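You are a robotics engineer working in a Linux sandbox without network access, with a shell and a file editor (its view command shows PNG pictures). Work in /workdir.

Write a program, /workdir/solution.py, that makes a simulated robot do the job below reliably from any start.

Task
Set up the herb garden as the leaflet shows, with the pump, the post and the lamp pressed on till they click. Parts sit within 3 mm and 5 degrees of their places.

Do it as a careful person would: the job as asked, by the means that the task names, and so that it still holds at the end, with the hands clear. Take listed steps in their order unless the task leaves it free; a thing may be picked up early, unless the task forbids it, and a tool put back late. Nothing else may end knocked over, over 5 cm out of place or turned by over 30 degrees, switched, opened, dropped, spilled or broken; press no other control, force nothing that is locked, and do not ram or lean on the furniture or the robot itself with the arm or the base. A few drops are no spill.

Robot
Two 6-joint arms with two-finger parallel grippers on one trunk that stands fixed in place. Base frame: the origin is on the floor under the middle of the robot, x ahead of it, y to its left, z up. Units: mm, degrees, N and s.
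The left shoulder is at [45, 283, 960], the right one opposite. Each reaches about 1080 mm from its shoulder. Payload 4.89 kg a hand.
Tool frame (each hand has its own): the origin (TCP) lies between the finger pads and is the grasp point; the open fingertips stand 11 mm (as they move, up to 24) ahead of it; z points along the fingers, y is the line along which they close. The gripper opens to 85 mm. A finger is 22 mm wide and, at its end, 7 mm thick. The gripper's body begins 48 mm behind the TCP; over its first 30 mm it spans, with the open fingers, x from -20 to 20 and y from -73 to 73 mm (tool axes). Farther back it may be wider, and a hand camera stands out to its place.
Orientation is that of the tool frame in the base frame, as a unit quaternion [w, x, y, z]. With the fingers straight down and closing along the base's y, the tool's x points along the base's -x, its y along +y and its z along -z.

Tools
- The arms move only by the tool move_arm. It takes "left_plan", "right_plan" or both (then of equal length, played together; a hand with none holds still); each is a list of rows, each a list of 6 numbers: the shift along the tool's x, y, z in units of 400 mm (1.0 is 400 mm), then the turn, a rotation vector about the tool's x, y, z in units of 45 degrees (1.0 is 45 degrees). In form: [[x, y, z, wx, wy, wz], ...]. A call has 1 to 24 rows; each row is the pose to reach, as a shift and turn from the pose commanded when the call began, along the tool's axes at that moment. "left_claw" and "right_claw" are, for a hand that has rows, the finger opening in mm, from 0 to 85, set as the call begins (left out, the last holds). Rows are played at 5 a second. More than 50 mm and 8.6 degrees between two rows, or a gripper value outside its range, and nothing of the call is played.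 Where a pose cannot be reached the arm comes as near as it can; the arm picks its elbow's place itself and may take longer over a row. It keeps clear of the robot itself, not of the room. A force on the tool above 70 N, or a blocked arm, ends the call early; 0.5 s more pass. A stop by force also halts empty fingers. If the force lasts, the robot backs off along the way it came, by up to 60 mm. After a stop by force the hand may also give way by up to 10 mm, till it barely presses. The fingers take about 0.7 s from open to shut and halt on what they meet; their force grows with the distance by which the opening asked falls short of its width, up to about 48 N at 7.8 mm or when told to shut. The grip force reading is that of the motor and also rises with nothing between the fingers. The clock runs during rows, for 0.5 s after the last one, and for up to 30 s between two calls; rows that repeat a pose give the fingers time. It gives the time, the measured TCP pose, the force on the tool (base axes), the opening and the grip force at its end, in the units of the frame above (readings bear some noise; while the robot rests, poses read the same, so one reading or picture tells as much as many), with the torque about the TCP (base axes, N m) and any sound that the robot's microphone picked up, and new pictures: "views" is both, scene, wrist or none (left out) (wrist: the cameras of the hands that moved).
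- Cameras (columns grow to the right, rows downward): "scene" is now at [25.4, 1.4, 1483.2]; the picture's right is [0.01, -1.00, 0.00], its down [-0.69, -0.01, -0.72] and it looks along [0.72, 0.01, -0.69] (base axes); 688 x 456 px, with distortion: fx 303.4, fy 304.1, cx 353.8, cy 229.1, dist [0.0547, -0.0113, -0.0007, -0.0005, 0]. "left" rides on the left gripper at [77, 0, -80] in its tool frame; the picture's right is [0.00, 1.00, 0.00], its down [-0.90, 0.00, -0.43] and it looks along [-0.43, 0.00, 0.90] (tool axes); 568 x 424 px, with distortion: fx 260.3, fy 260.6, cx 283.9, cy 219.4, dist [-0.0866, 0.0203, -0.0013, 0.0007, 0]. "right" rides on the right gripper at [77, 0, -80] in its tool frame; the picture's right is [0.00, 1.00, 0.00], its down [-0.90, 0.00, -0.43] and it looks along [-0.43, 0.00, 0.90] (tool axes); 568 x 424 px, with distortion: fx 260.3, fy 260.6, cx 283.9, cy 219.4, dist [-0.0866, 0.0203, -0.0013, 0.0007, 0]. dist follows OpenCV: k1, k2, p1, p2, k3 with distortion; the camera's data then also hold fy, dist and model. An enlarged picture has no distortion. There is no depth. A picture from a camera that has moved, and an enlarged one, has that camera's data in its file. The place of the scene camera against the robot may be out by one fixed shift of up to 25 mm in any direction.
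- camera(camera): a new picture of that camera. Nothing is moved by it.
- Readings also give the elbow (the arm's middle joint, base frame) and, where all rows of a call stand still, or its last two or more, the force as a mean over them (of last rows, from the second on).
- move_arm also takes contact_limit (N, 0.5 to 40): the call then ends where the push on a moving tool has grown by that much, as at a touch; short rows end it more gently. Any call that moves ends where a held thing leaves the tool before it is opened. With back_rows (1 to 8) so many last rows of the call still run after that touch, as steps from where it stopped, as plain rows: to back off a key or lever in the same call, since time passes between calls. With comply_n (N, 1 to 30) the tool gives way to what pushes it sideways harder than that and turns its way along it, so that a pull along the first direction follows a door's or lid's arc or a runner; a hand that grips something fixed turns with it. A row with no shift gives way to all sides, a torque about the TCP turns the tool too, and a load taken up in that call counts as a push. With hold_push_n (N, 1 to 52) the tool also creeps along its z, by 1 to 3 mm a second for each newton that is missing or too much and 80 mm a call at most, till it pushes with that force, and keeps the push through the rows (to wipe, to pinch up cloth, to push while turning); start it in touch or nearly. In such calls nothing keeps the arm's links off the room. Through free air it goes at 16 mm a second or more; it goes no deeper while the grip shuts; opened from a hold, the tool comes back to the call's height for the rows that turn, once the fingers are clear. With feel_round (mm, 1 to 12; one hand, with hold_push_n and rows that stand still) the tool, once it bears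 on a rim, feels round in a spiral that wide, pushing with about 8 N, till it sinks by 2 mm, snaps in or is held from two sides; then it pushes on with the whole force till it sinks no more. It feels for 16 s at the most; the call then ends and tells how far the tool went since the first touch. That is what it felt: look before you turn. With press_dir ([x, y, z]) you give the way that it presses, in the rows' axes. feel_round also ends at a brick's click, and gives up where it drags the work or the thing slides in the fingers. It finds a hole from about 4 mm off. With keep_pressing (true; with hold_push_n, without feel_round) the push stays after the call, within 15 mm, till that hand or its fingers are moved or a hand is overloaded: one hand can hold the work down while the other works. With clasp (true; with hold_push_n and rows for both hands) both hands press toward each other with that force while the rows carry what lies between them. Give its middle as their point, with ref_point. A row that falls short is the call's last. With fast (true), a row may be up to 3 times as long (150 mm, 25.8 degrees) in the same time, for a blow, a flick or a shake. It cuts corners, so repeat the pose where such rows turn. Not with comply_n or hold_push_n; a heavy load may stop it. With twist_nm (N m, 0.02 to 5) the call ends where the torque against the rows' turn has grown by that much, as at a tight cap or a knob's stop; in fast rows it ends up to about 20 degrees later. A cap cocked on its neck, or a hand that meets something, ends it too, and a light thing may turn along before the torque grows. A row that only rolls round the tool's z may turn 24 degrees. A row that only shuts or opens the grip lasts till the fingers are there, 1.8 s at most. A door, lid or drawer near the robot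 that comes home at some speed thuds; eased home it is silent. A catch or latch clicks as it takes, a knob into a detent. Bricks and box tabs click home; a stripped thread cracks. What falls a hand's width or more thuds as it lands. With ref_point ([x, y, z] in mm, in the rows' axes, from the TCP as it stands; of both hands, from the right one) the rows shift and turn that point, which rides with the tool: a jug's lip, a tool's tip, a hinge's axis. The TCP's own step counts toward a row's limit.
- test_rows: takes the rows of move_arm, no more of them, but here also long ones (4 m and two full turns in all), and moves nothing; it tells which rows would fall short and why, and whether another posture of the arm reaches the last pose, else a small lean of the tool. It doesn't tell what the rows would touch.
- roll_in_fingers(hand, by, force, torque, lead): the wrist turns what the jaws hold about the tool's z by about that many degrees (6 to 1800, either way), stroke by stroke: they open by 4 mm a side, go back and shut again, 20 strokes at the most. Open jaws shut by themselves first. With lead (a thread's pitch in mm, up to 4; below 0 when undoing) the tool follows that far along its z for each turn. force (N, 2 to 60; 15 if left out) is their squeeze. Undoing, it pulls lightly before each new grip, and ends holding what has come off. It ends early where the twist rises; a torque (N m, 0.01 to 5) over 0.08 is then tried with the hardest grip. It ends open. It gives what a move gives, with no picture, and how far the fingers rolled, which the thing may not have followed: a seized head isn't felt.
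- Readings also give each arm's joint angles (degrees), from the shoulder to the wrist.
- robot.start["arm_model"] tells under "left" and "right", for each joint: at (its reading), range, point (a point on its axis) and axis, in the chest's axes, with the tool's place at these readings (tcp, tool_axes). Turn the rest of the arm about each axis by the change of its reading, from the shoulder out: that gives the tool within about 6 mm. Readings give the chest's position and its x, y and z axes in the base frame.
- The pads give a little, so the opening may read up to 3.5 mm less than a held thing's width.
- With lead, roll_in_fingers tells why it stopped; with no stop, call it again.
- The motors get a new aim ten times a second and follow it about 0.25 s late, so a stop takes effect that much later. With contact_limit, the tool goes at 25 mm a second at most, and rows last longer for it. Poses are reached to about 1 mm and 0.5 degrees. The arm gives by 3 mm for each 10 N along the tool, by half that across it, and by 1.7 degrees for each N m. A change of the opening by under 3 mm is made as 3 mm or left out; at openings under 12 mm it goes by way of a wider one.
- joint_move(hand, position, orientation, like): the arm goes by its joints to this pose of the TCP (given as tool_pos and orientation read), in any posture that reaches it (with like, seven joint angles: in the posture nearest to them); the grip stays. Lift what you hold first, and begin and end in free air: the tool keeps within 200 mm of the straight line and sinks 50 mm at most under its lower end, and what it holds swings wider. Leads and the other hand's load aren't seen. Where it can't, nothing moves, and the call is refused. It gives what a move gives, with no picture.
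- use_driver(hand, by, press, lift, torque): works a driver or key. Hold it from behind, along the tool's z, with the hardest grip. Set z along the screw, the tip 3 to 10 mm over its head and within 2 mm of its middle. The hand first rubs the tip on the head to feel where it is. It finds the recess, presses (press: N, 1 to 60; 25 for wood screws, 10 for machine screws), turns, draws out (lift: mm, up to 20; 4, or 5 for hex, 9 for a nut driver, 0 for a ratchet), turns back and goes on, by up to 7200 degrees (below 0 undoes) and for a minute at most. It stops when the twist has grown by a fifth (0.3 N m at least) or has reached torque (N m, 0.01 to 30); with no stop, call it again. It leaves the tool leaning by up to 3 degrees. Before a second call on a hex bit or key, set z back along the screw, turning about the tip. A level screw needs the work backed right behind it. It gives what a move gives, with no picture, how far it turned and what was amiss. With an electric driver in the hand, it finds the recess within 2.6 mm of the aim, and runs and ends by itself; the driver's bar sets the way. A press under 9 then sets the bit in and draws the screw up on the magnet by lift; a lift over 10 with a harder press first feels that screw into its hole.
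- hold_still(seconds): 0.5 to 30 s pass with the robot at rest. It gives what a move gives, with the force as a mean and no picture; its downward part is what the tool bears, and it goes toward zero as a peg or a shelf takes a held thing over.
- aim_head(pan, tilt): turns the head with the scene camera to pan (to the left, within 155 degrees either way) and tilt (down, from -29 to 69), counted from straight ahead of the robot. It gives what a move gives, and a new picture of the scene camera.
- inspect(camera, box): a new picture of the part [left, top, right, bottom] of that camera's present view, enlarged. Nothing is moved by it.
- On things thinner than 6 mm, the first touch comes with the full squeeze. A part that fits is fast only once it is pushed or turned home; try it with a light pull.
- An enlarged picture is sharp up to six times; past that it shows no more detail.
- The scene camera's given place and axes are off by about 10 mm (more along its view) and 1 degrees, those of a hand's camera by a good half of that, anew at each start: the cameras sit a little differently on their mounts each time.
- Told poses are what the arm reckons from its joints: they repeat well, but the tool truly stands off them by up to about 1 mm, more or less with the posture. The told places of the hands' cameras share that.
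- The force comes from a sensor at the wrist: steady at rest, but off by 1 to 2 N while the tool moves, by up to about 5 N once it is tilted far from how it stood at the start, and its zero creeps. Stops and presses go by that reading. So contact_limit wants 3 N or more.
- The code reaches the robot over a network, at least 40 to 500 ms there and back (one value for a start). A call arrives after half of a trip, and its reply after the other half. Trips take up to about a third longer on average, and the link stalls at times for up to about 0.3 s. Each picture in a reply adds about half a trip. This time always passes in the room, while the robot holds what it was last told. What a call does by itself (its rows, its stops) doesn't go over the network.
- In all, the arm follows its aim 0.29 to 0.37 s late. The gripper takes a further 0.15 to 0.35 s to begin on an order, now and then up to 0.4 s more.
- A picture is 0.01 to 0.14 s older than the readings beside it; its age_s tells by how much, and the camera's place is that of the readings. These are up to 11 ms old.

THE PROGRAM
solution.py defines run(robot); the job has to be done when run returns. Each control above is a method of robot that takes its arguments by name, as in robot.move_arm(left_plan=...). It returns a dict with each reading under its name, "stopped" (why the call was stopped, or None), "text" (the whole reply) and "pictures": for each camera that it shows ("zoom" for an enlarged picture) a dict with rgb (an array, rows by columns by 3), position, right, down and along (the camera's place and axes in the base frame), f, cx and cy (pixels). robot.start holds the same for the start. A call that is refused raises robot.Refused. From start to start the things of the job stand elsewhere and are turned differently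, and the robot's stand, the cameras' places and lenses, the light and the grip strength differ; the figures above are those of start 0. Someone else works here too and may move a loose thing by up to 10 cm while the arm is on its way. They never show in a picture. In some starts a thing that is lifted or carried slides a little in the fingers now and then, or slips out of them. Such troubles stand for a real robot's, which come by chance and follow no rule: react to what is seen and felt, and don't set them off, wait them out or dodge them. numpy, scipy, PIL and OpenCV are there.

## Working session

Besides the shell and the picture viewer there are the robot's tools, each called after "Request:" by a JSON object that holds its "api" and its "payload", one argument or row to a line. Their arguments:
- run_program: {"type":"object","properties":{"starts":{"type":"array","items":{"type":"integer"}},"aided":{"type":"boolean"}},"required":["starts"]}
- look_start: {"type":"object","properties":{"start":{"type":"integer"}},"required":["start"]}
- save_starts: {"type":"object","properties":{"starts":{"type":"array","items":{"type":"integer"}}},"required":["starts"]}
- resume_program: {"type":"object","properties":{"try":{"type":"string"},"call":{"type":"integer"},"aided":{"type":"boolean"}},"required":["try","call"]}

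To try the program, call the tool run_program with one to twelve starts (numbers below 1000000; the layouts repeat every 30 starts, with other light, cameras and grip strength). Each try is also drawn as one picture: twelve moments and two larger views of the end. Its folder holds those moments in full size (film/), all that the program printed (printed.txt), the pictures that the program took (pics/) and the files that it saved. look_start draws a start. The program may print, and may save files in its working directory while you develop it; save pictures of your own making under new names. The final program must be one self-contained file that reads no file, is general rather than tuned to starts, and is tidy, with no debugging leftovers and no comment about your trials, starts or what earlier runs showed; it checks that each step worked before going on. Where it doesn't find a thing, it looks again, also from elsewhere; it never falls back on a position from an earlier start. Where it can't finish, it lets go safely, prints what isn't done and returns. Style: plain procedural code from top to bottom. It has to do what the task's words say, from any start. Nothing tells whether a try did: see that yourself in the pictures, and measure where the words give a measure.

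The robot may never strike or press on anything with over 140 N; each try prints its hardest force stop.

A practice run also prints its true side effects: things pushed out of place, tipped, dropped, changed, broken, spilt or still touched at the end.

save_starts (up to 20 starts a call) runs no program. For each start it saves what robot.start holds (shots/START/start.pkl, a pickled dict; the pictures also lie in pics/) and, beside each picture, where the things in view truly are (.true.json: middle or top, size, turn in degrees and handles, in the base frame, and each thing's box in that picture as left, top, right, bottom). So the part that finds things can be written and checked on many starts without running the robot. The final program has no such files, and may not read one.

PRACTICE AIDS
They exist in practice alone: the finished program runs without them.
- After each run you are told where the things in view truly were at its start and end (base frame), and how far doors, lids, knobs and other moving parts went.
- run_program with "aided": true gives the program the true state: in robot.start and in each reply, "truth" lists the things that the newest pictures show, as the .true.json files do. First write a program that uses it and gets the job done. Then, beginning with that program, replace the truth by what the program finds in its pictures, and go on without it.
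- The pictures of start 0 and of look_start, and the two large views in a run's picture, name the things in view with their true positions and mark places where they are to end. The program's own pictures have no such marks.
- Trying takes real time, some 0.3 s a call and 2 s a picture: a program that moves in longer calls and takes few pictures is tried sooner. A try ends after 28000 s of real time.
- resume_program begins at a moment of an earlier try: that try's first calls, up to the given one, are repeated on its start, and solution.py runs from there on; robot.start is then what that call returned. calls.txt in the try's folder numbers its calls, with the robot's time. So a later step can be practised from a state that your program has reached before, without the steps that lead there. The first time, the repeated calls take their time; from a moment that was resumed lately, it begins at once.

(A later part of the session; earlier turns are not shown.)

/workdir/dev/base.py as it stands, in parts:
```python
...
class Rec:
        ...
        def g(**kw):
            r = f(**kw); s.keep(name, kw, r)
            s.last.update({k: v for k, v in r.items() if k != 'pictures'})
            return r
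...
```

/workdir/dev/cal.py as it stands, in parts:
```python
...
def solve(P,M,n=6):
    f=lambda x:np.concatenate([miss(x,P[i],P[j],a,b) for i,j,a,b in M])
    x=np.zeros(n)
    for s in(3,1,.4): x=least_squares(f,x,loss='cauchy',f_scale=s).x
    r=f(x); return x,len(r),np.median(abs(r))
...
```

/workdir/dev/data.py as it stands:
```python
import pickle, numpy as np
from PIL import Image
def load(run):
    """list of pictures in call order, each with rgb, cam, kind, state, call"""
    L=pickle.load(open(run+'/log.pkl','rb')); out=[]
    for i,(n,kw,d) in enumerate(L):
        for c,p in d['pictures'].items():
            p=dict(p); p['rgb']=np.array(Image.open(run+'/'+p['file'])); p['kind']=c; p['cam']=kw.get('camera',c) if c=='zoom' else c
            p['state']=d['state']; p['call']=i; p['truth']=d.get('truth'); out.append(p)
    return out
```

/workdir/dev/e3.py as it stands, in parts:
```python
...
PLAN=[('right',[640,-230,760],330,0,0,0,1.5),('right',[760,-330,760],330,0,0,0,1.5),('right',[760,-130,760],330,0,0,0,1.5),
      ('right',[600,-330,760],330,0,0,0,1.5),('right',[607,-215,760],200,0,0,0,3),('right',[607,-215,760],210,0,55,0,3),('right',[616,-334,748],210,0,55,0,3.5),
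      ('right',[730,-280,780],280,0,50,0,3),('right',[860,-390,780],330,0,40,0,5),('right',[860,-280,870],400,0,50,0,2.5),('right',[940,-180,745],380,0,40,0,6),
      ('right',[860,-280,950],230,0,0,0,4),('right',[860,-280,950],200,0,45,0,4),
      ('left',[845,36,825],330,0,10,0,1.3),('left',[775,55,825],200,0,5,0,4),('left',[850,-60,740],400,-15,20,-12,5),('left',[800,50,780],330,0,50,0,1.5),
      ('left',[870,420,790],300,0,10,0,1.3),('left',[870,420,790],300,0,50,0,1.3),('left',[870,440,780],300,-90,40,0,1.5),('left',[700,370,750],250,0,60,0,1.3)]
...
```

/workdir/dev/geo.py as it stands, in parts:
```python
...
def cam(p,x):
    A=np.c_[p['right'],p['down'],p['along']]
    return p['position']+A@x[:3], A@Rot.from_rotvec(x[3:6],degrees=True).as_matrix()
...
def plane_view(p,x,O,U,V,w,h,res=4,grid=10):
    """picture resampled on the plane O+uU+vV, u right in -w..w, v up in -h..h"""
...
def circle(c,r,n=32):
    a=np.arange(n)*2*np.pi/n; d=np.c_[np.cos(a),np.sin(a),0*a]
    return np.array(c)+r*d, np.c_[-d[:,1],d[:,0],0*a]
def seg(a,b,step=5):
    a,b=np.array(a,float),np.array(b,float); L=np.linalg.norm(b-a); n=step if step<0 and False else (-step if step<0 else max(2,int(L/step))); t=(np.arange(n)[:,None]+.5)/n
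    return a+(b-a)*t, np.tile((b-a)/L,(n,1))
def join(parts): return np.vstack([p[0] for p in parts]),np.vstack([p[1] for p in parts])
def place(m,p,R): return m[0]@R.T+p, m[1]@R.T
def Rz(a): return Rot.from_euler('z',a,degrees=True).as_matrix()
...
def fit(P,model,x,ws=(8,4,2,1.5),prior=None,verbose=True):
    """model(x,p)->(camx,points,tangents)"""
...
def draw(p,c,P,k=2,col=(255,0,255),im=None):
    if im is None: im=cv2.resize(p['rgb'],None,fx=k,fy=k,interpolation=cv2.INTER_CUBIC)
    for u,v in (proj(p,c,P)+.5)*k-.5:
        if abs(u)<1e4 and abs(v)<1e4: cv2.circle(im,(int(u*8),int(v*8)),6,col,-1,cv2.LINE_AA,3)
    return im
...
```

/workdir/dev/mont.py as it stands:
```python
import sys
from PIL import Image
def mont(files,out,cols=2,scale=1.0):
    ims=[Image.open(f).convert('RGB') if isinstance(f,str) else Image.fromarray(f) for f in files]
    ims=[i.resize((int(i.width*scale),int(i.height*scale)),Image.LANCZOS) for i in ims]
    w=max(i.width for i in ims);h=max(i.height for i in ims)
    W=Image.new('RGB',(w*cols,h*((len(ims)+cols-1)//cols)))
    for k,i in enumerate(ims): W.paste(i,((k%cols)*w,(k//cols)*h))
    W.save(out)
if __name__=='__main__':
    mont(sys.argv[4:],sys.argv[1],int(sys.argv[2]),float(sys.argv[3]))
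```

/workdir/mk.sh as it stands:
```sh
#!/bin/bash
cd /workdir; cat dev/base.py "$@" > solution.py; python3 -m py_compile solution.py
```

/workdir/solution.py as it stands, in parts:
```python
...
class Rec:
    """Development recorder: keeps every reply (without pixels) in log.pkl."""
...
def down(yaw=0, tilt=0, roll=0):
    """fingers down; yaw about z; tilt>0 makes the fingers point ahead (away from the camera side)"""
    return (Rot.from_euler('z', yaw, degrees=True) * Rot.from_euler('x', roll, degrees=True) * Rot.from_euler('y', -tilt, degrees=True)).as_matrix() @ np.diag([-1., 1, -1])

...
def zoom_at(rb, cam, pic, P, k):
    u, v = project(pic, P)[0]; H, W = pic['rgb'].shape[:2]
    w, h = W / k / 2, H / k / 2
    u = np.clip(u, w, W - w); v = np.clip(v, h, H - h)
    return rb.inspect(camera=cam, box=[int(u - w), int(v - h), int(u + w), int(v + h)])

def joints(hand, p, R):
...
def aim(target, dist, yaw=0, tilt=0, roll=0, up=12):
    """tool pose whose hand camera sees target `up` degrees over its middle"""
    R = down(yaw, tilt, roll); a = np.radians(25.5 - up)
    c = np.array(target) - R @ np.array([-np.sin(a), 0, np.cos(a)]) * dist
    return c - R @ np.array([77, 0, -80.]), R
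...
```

View /workdir/v/a.png

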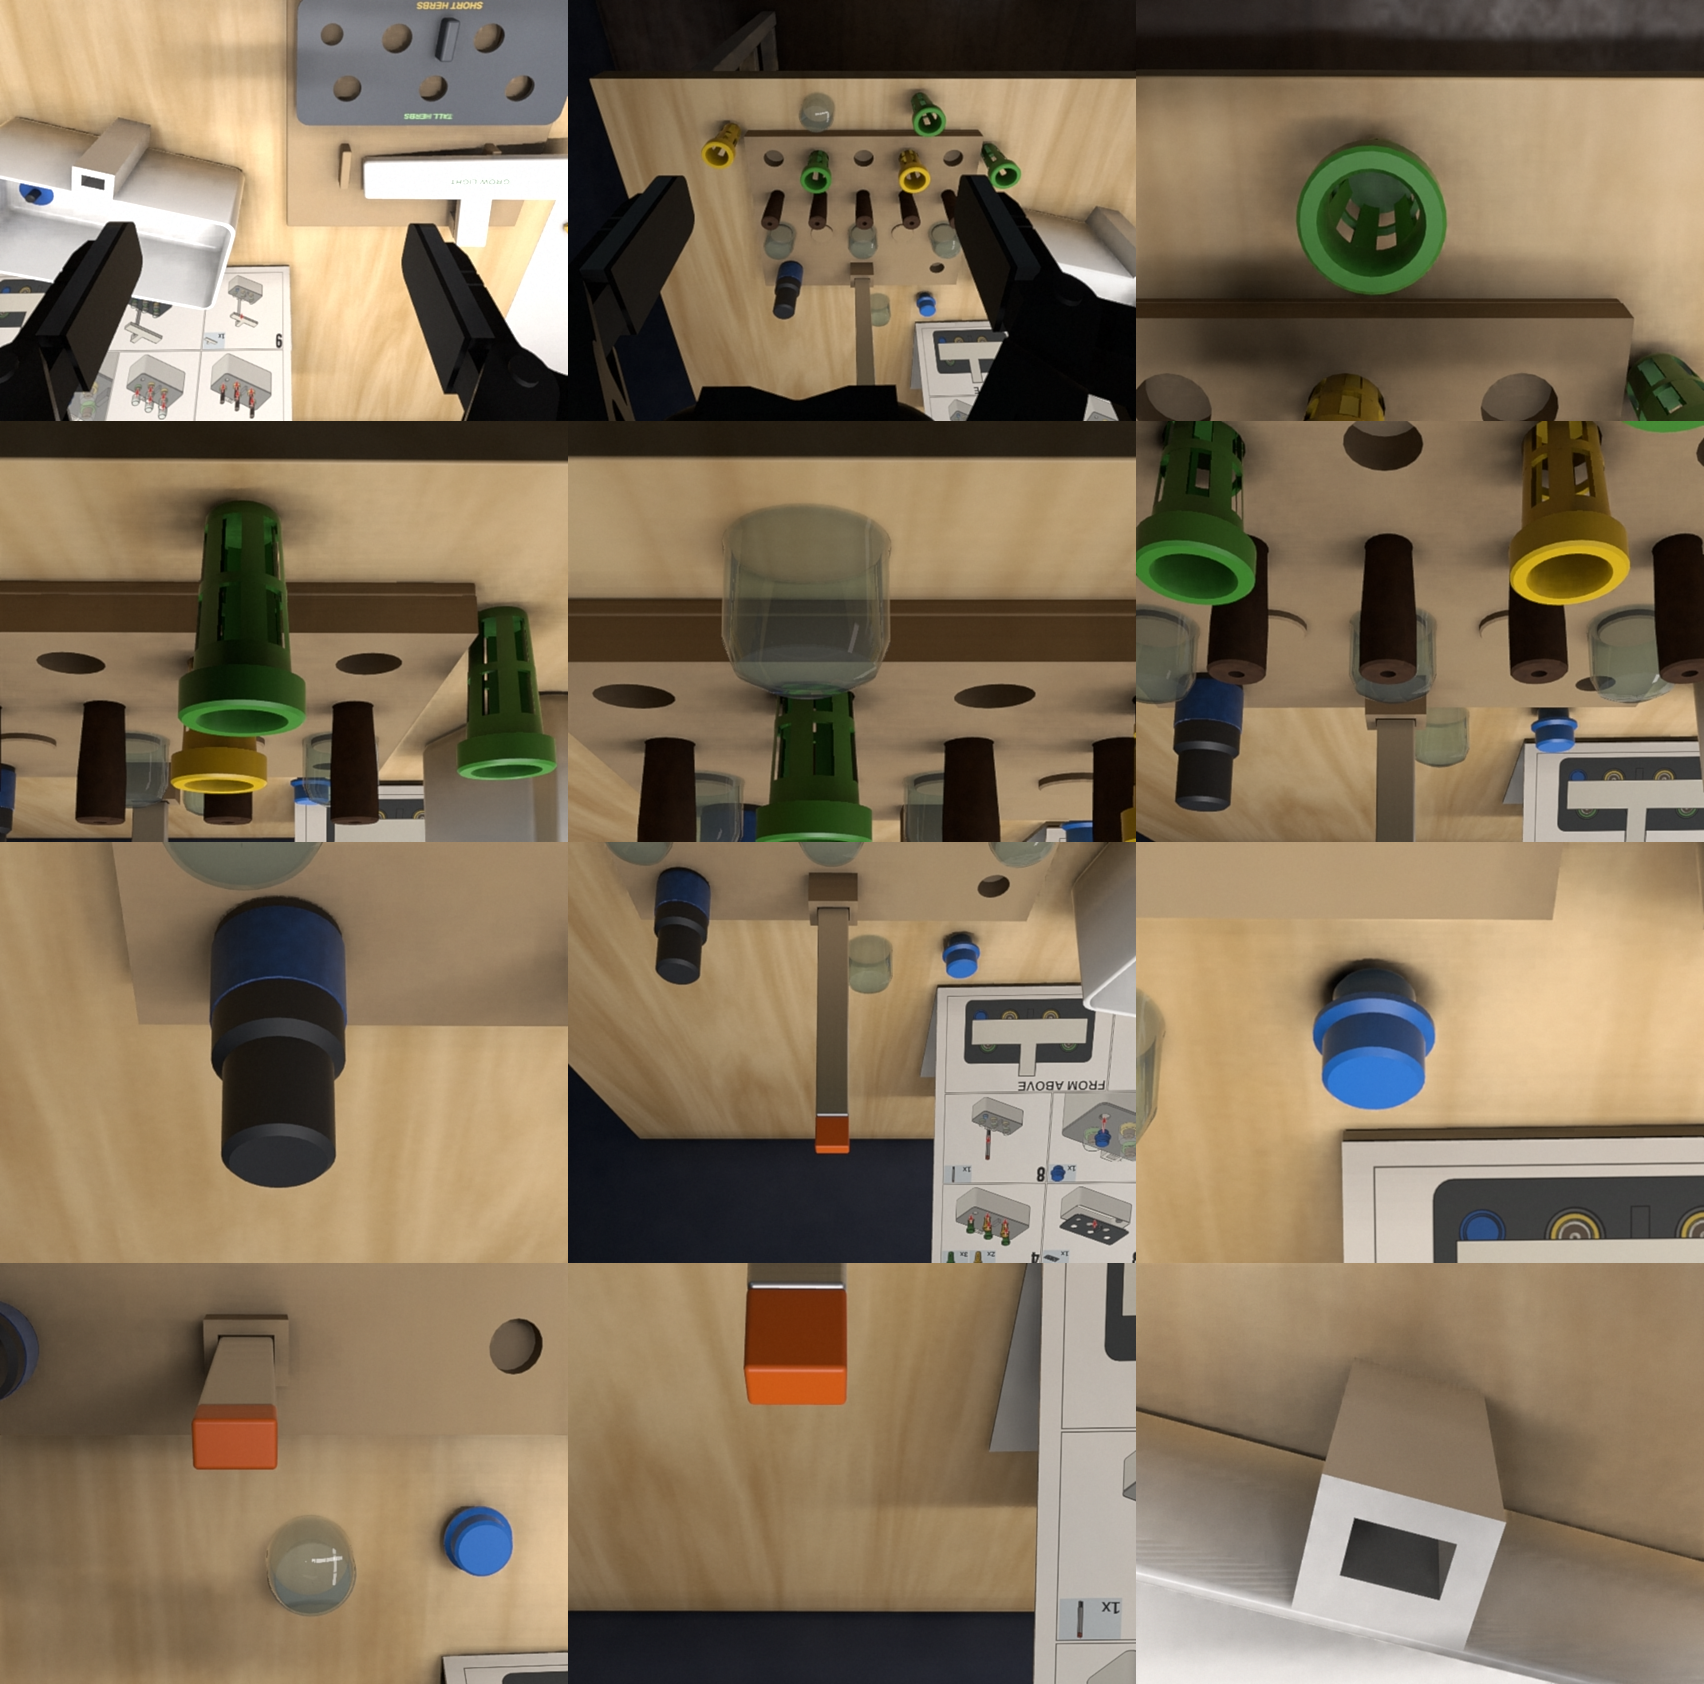

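View /workdir/v/b.png

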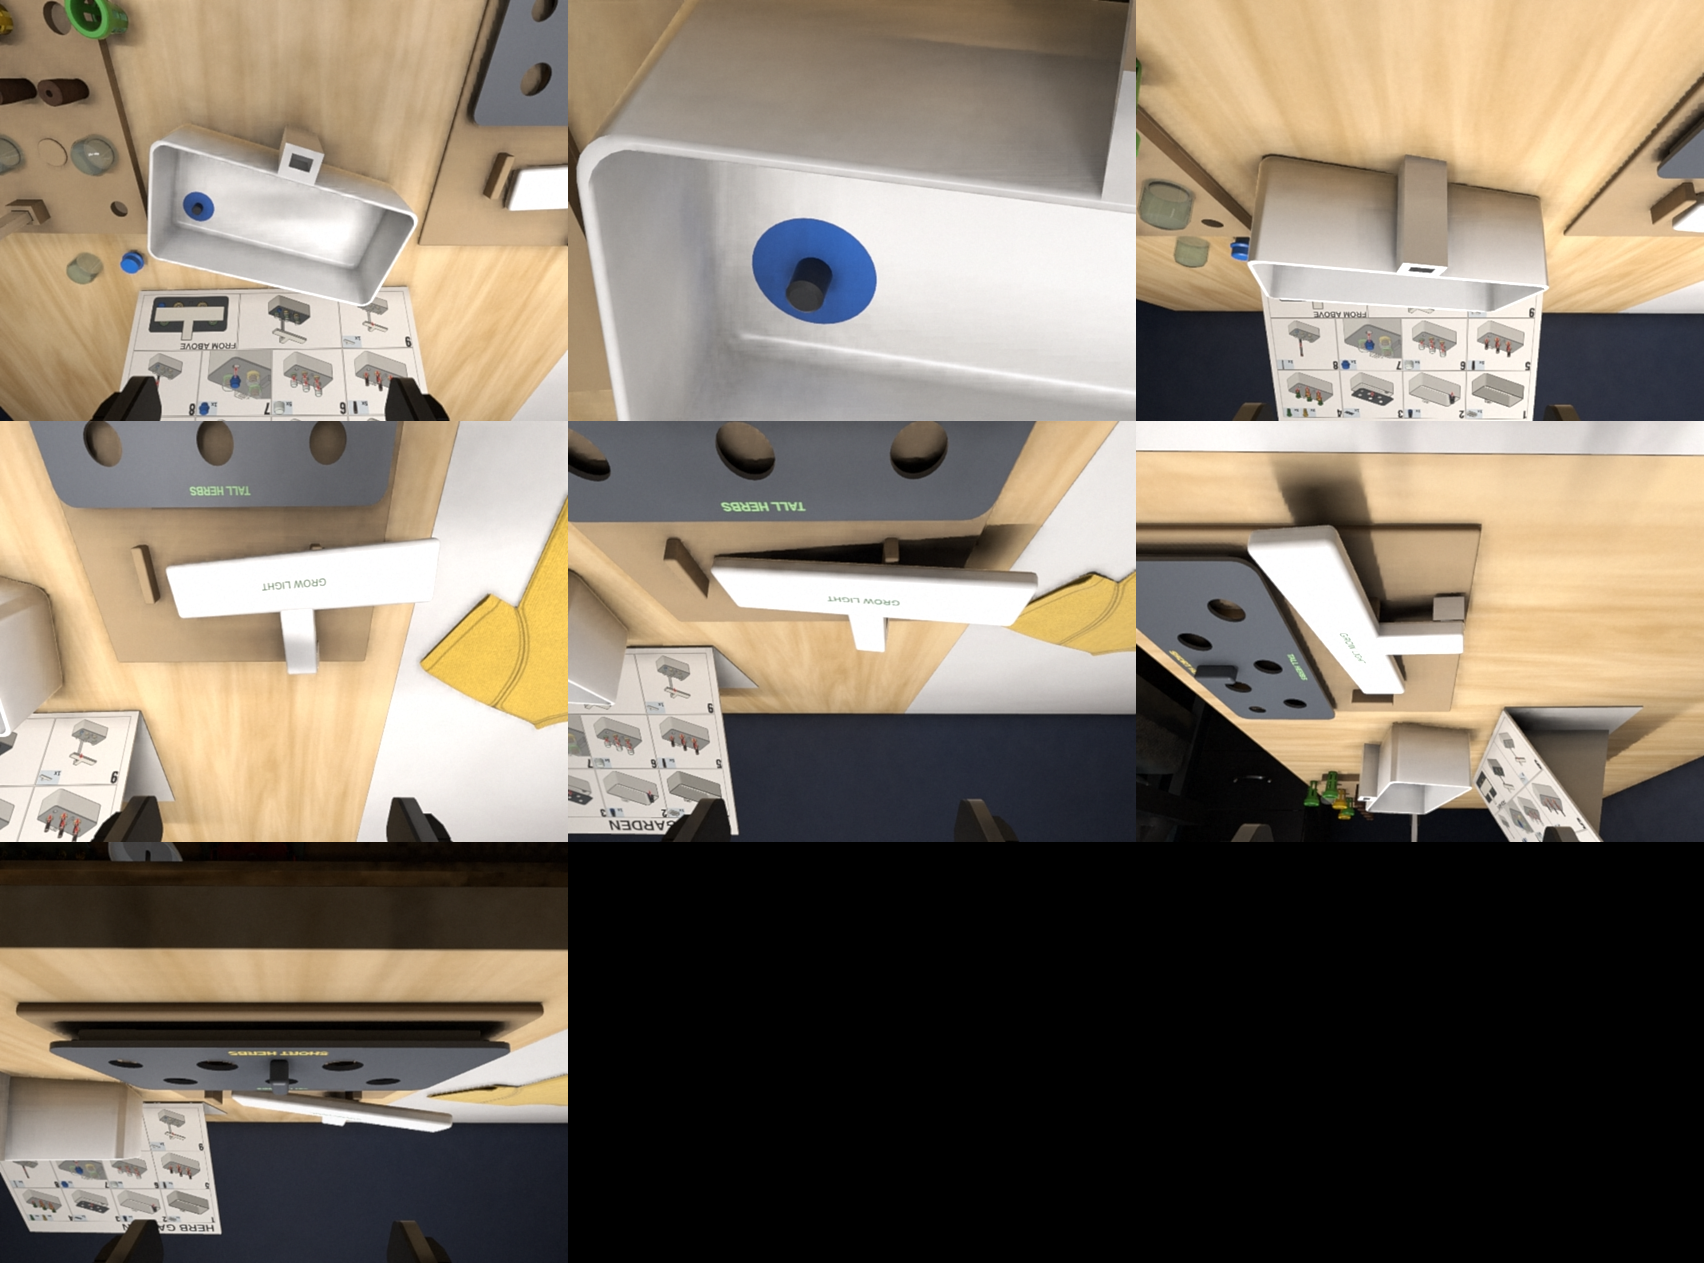

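```bash
cd /workdir; cat > dev/t.py <<'EOF'
from geo import *
D=load('runs/006_start0'); P=[p for p in D if p['cam']=='right' and p['kind']=='zoom']
D2=load('runs/007_start0'); Z=[p for p in D2 if p['kind']=='zoom']; P+=Z[2:6]
def rack(g):
    return join([circle([0,y,0],g[0]) for y in(-108,0,108)]+[circle([0,y,g[1]],g[2]) for y in(-54,54)]+[circle([55,y,g[3]],g[4],16) for y in(-108,-54,0,54,108)]+[circle([g[5],g[6],0],g[7])])
g0=[12,45,11.5,51,2.5,180,108,9]
x0=[7.5,3,1.3,-0.23,0.7,0.0,0,0,0, 675,-280,748,0]
def model(x,p): return (x[:9],)+place(rack(x[13:]),x[9:12],Rz(x[12]))
pr=np.full(21,1e-3); pr[6:9]=1e3
x=fit(P,model,x0+g0,(4,3,2,1.5,1.5),pr); print(x[:9],x[9:13],x[13:])
c=x[:6]
mont([plane_view(Z[7],c,[607,-215,760],[0,-1,0],[0,0,1],25,35,8,5),plane_view(Z[8],c,[616,-334,750],[0,-1,0],[0,0,1],25,35,8,5),plane_view(Z[9],c,[730,-280,770],[0,-1,0],[0,0,1],25,35,8,5),
 plane_view(Z[2],c,[760,-280,748],[0,-1,0],[1,0,0],140,140,2,20)],'v/a.png',4)
EOF
time python3 dev/t.py 2>&1 | tail -30
```

```text
n 4231 med 0.157 [ 7.89  3.2  -0.31 -0.3   0.64  0.07  0.   -0.   -0.  ] [ 674.34 -281.66  747.89    0.02] [ 11.84  45.4   11.88  51.44   2.42 185.02 107.93  10.26]
real	0m5.799s
user	0m7.641s
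sys	0m0.343s
```

View /workdir/v/a.png

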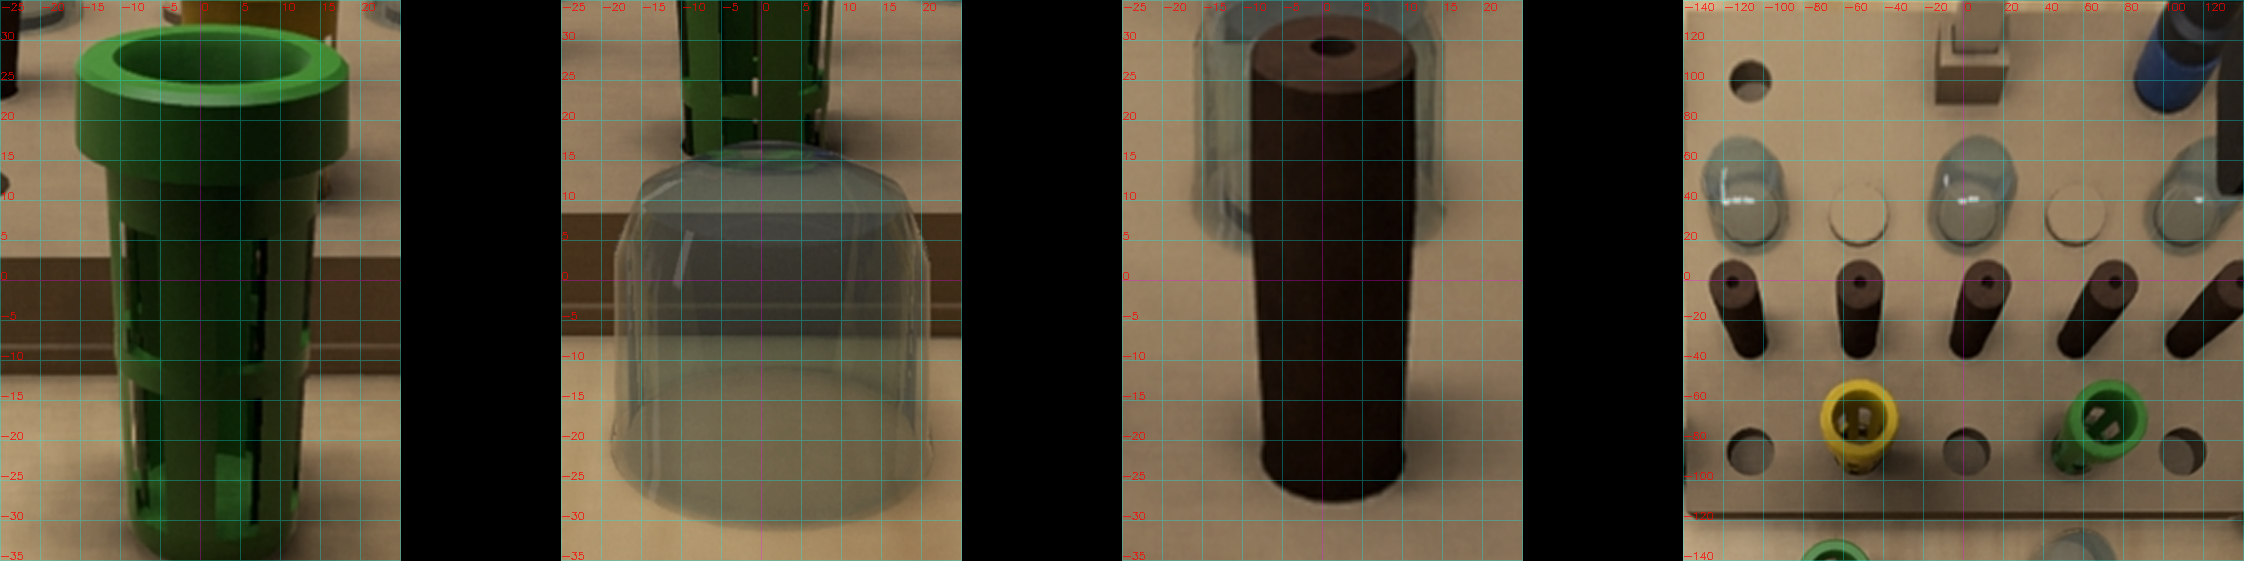

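```bash
cd /workdir; cat >> dev/geo.py <<'EOF'
def ray(p,x,uv):
    c,A=cam(p,x); d=A@[(uv[0]-p['cx'])/p['f'],(uv[1]-p['cy'])/p['f'],1]; return c,d/np.linalg.norm(d)
def tri(obs):
    M=0;b=0
    for p,x,uv in obs:
        c,d=ray(p,x,uv); N=np.eye(3)-np.outer(d,d); M=M+N; b=b+N@c
    return np.linalg.solve(M,b)
def onz(p,x,uv,z):
    c,d=ray(p,x,uv); return c+d*(z-c[2])/d[2]
CR=np.array([7.89,3.2,-0.31,-0.3,0.64,0.07]); CL=np.array([4.15,-12.5,0,-0.76,0.01,-0.53])
EOF
cat > dev/t.py <<'EOF'
from geo import *
D2=load('runs/007_start0'); Z=[p for p in D2 if p['kind']=='zoom']
cap=tri([(Z[12],CR,(1374-1136,1079-842)),(Z[13],CR,(479,1549-1263))]); print('cap top',cap)
post=tri([(Z[13],CR,(235,1443-1263)),(Z[14],CR,(797-568,1386-1263))]); print('post top',post)
sock=tri([(Z[15],CL,(301,163)),(Z[16],CL,(1398-1136,1559-1263)),(Z[18],CL,(1422-1136,269))]); print('socket',sock)
seat=tri([(Z[15],CL,(198,206)),(Z[17],CL,(814-568,270))]); print('seat',seat)
print('spigot',tri([(Z[15],CL,(196,211)),(Z[17],CL,(805-568,296))]))
mont([plane_view(Z[10],CR,[859.4,-389.7,785],[0,-1,0],[0,0,1],25,50,6,5),plane_view(Z[12],CR,[cap[0],cap[1],750],[0,-1,0],[0,0,1],25,37,8,5),plane_view(Z[13],CR,post,[0,-1,0],[1,0,0],20,20,10,5),
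 plane_view(Z[11],CR,[post[0]-6,post[1],850],[0,-1,0],[0,0,1],40,120,2,20),
 plane_view(Z[16],CL,sock,Rz(75)[:,0],Rz(75)[:,1],25,25,8,5)],'v/a.png',5)
t=np.array([845,36,825])-Rz(75)[:,1]*14
Image.fromarray(plane_view(Z[15],CL,t,Rz(75)[:,0],Rz(75)[:,1],150,100,4,10)).save('v/b.png')
print((sock-t)@Rz(75),(seat-t)@Rz(75))
EOF
time python3 dev/t.py 2>&1 | tail -30
```

```text
cap top [ 942.32 -181.21  755.63]
post top [ 859.35 -281.14  934.58]
socket [781.39  53.85 824.86]
seat [860.3  -72.89 739.65]
spigot [862.4  -73.48 750.45]
[ 0.78 80.06 -0.14] [-101.22  -28.96  -85.35]
real	0m1.930s
user	0m1.890s
sys	0m0.187s
```

View /workdir/v/a.png

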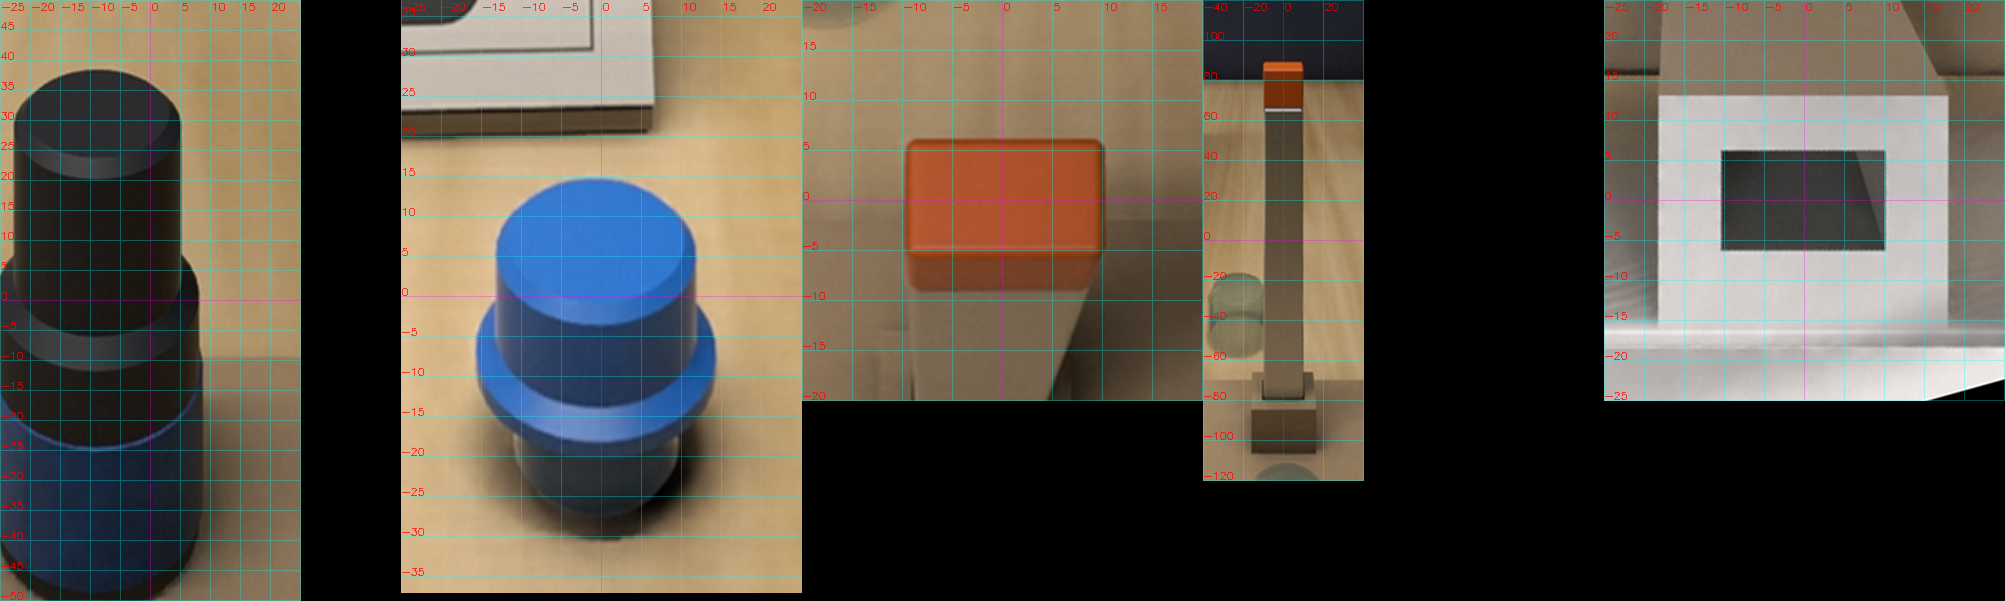

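View /workdir/v/b.png

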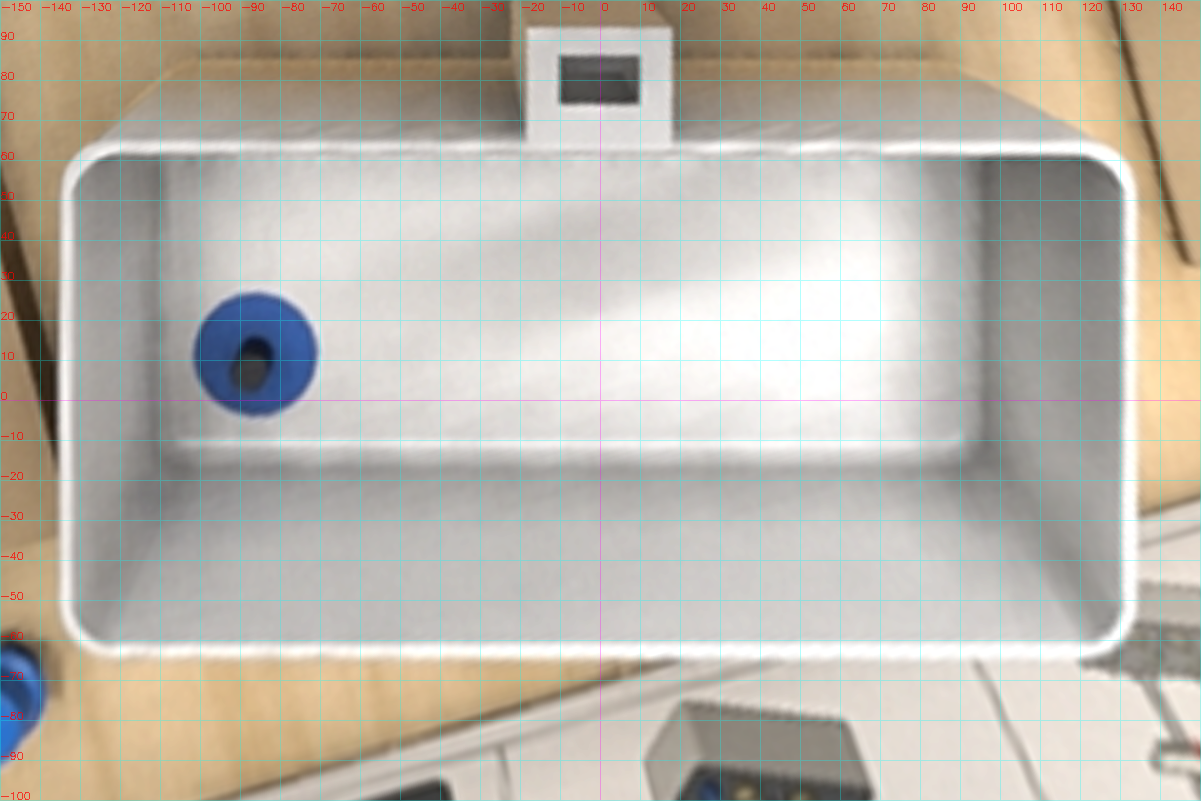

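```bash
cd /workdir
cat >> dev/geo.py <<'EOF'
def revolve(prof,p,a,c,n=28):
    """visible outline and crease points of a turned shape; prof = [(r,z)...] bottom to top"""
    prof=np.array(prof,float); a=a/np.linalg.norm(a); d=c-p; h=d@a; e=d-h*a; L=np.linalg.norm(e); e/=L; s=np.cross(a,e); parts=[]
    t=np.arange(n)*2*np.pi/n; rad=np.outer(np.cos(t),e)+np.outer(np.sin(t),s)
    for r,z in prof: parts.append((p+z*a+r*rad,np.cross(a,rad)))
    for (r0,z0),(r1,z1) in zip(prof,prof[1:]):
        k=(r1-r0)/max(z1-z0,1e-3); cs=np.clip((r0+k*(h-z0))/L,-1,1)
        for sg in(1,-1):
            q=cs*e+sg*np.sqrt(1-cs*cs)*s; parts.append(seg(p+z0*a+r0*q,p+z1*a+r1*q+1e-6,-6))
    P,T=join(parts)
    ry=c-P; ry/=np.linalg.norm(ry,axis=1)[:,None]; Q=(P-p)[:,None]+ry[:,None]*np.r_[.5,1,2:70:2][None,:,None]
    z=Q@a; r=np.linalg.norm(Q-z[...,None]*a,axis=2)
    hid=(r<np.interp(z,prof[:,1],prof[:,0],left=0,right=0)-.15).any(1)
    return P,T,hid
EOF
cat > dev/t.py <<'EOF'
from geo import *
D2=load('runs/007_start0'); Z=[p for p in D2 if p['kind']=='zoom']
D=load('runs/006_start0'); PR=[p for p in D if p['cam']=='right' and p['kind']=='zoom']
up=np.array([0,0,1.])
def go(views,mk,x0,ws=(6,4,2,2),fix=()):
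    x=np.array(x0,float); pr=np.full(len(x),.05); pr[list(fix)]=1e3
    for w in ws:
        for p in views: p['keep']=~revolve(mk(x),x[:3],up,cam(p,CR)[0])[2]
        x=fit(views,lambda x,p:(CR,)+tuple(q[p['keep']] for q in revolve(mk(x),x[:3],up,cam(p,CR)[0])[:2]),x,(w,),pr,verbose=w==ws[-1])
    print(x[:3],np.array(mk(x)).round(1).tolist()); 
    return [draw(p,CR,revolve(mk(x),x[:3],up,cam(p,CR)[0])[0][p['keep']],1) for p in views[:2]]
o=go([Z[10],Z[9],Z[11],Z[3]],lambda x:[(x[3],0),(x[3],x[4]),(x[3],x[5]),(x[3],x[6]),(x[7],x[8]),(x[7],x[9]),(x[10],x[11])],[859.4,-380.7,748,17,3,26,38,14,41,66,12,68],fix=[2])
o+=go([Z[12],Z[13],Z[11]],lambda x:[(x[3],0),(x[4],x[5]),(x[6],x[5]+.01),(x[6],x[7]),(x[8],x[9]),(x[8],x[10]),(x[11],x[12])],[942.3,-181.2,730,9,10,10,15,12,12.5,13.5,24.5,11.5,25.6],fix=[2])
o+=go([Z[8],Z[2],Z[5],PR[1]],lambda x:[(x[3],0),(x[4],x[5]),(x[6],x[7]),(x[8],35)],[615.3,-335.5,730,20,19.5,23,16,31,8],fix=[2])[:1]
o+=go([Z[7],Z[6],Z[2]],lambda x:[(x[3],0),(x[4],x[5]),(x[6],x[5]+.01),(x[6],x[7]),(x[8],x[9])],[606.3,-216.5,730,10.5,13,48,17,57,16,58],fix=[2])[:1]
mont(o,'v/a.png',3)
L=[Z[19],Z[21]]
for a,b in[((440,538-421),(1335-1136,526-421)),((436,601-421),(1335-1136,526-421))]: pass
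print(tri([(Z[19],CL,(166,566-421)),(Z[20],CL,(711-568,568-421))]),tri([(Z[19],CL,(439,539-421)),(Z[20],CL,(1038-568,581-421))]))
print(tri([(Z[19],CL,(180,617-421)),(Z[20],CL,(759-568,612-421))]),tri([(Z[19],CL,(436,601-421)),(Z[20],CL,(1007-568,626-421))]))
print(tri([(Z[19],CL,(287,673-421)),(Z[20],CL,(857-568,650-421))]),tri([(Z[19],CL,(317,672-421)),(Z[20],CL,(884-568,651-421))]))
EOF
time python3 dev/t.py 2>&1 | tail -30
```

```text
n 742 med 0.323 n 741 med 0.327 [ 858.87 -380.94  748.  ] [[16.8, 0.0], [16.8, 1.4], [16.8, 27.1], [16.8, 38.7], [13.9, 41.9], [13.9, 66.7], [13.9, 66.7]]
n 427 med 0.498 n 428 med 0.498 [ 942.34 -180.47  730.  ] [[9.3, 0.0], [10.0, 10.4], [14.8, 10.4], [14.8, 12.3], [12.5, 13.4], [12.5, 25.5], [12.4, 25.6]]
n 395 med 0.408 n 403 med 0.401 [ 615.76 -335.31  730.  ] [[19.9, 0.0], [19.6, 23.3], [16.7, 30.7], [8.2, 35.0]]
n 301 med 0.288 n 302 med 0.257 [ 606.22 -216.57  730.  ] [[9.7, 0.0], [13.7, 48.1], [17.0, 48.1], [17.0, 57.0], [17.0, 57.0]]
[806.72 312.82 752.06] [778.42 545.68 781.67]
[850.82 329.68 765.25] [825.59 550.5  789.79]
[906.49 426.71 775.4 ] [903.75 456.67 777.53]
real	0m7.985s
user	0m8.607s
sys	0m0.267s
```

View /workdir/v/a.png

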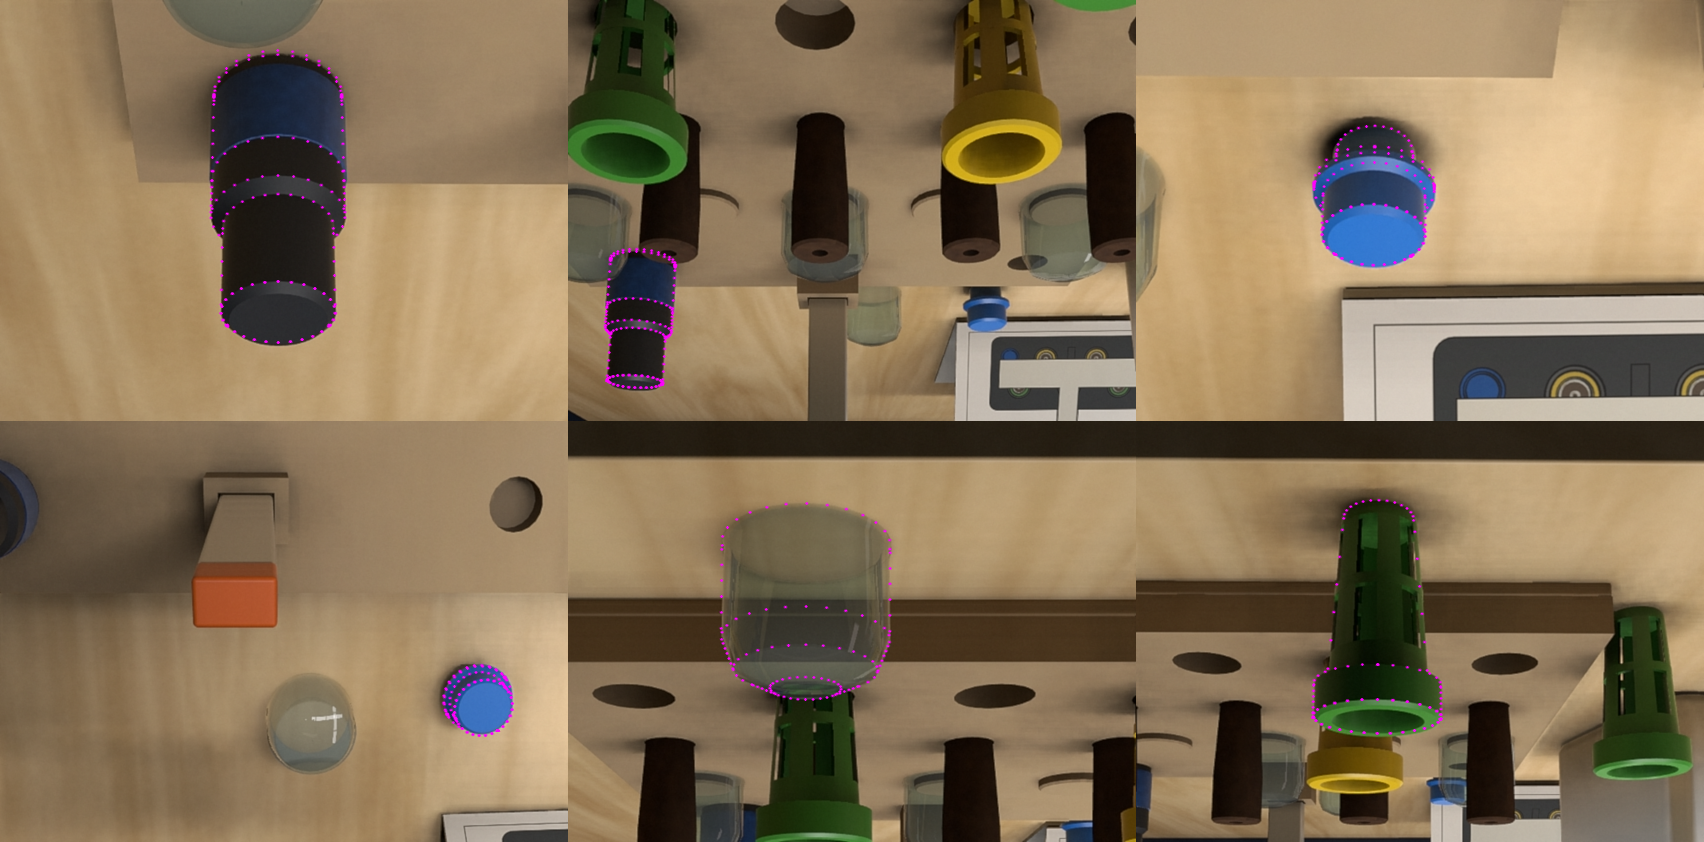

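```bash
cd /workdir; cat > dev/e4.py <<'EOF'
def rack_centre(rb):
    T=[t for t in rb.start['truth'] if t['name']=='planting deck']
    return T[0]['centre']
def PLAN(dk):
    d=np.array([dk[0],dk[1],753.]); c=np.array([800,-270,750.]); l=np.array([870,350,750.])
    return [(aim(d+[40,70,0],330,0,0,0),aim(c,440,0,15,0)),
      (aim(d+[-40,-70,0],330,0,25,0),aim(c,420,0,-5,0)),
      (aim(d+[0,0,0],330,80,0,10),aim(c,430,65,8,0)),
      (aim(d+[30,0,0],330,150,-10,0),aim(c+[0,-20,0],420,-20,0,0)),
      (aim(d+[-30,50,0],330,0,0,25),aim(c,430,-65,8,0)),
      (aim(d+[0,-50,0],330,-100,10,0),None),
      (aim(l,390,-50,8,0),None),(aim(l,390,0,25,0),None),(aim(l,390,50,5,0),None),(aim([820,50,800],380,-20,10,0),None)]
def run(robot):
    rb = Rec(robot)
    go(rb,left=([650,330,1030],down()),right=([620,-150,1030],down()),hold=3)
    for h in('left','right'):
        rb.inspect(camera=h,box=[40,240,284,422]); rb.inspect(camera=h,box=[284,240,528,422])
    go(rb,left=([650,330,1030],down()),right=([620,-150,1030],down()),hold=6,left_claw=36,right_claw=36)
    for h in('left','right'):
        rb.inspect(camera=h,box=[162,240,406,422])
    for L,R in PLAN(rack_centre(rb)):
        if R is not None: go(rb,left=L,right=R,hold=3,left_claw=85,right_claw=85)
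        else: go(rb,left=L,right=([420,-380,1100],down()),hold=3)
        for h in('left','right')[:2 if R is not None else 1]:
            rb.inspect(camera=h,box=[85,0,483,297])
    go(rb,left=([480,480,1100],down()),right=([420,-380,1100],down()))
    r = rb.aim_head(pan=0, tilt=42); pic = r['pictures']['scene']
    rb.inspect(camera='scene',box=[170,70,540,315])
    zoom_at(rb, 'scene', pic, [800, -270, 770], 3.3)
    if rb.start['left_tool_pos'][0]==672.9:
        go(rb,left=([480,150,1150],down(0,0,0)),right=([480,-150,1150],down(90,0,0)))
        rb.inspect(camera='scene',box=[200,120,500,320])
        for pan in(-45,-90): rb.aim_head(pan=pan,tilt=30)
if __name__=='__main__':
    np.set_printoptions(precision=0,suppress=True)
    for L,R in PLAN([760,440]):
        print(L[0],joints('left',*L),R and (R[0],joints('right',*R)))
EOF
./mk.sh dev/e4.py; python3 solution.py
```

```text
[800. 510. 994.] [-17.  36.  65. 100.  90. -17.] (array([ 685., -270., 1079.]), array([  2.,  12.,  91., 118.,  90.,   2.]))
[618. 370. 971.] [-11.   5. 122. 151.  85. -10.] (array([ 808., -270., 1079.]), array([ 1., 42., 40., 77., 90.,  1.]))
[801. 433. 990.] [-10.  42.  53.  85.  93.  70.] (array([ 770., -334., 1082.]), array([ -6.,  27.,  66.,  96.,  82., -71.]))
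[754. 461. 990.] [-17.  25.  85. 116.  83. 133.] (array([ 780., -283., 1078.]), array([ 0., 33., 57., 90., 90., 20.]))
[730. 388. 971.] [  0.  29.  82. 111. 115.   0.] (array([ 770., -206., 1082.]), array([ 9., 33., 56., 92., 98., 74.]))
[767. 431. 990.] [ -15.   31.   71.   98.   81. -115.] None
[ 834.  393. 1044.] [-10.  36.  58.  98.  83. -60.] None
[ 731.  350. 1015.] [ -7.  16. 101. 142.  87.  -6.] None
[ 844.  319. 1047.] [-1. 41. 50. 93. 94. 49.] None
[ 762.   71. 1083.] [ 16.  34.  57. 101.  89.  -4.] None
```

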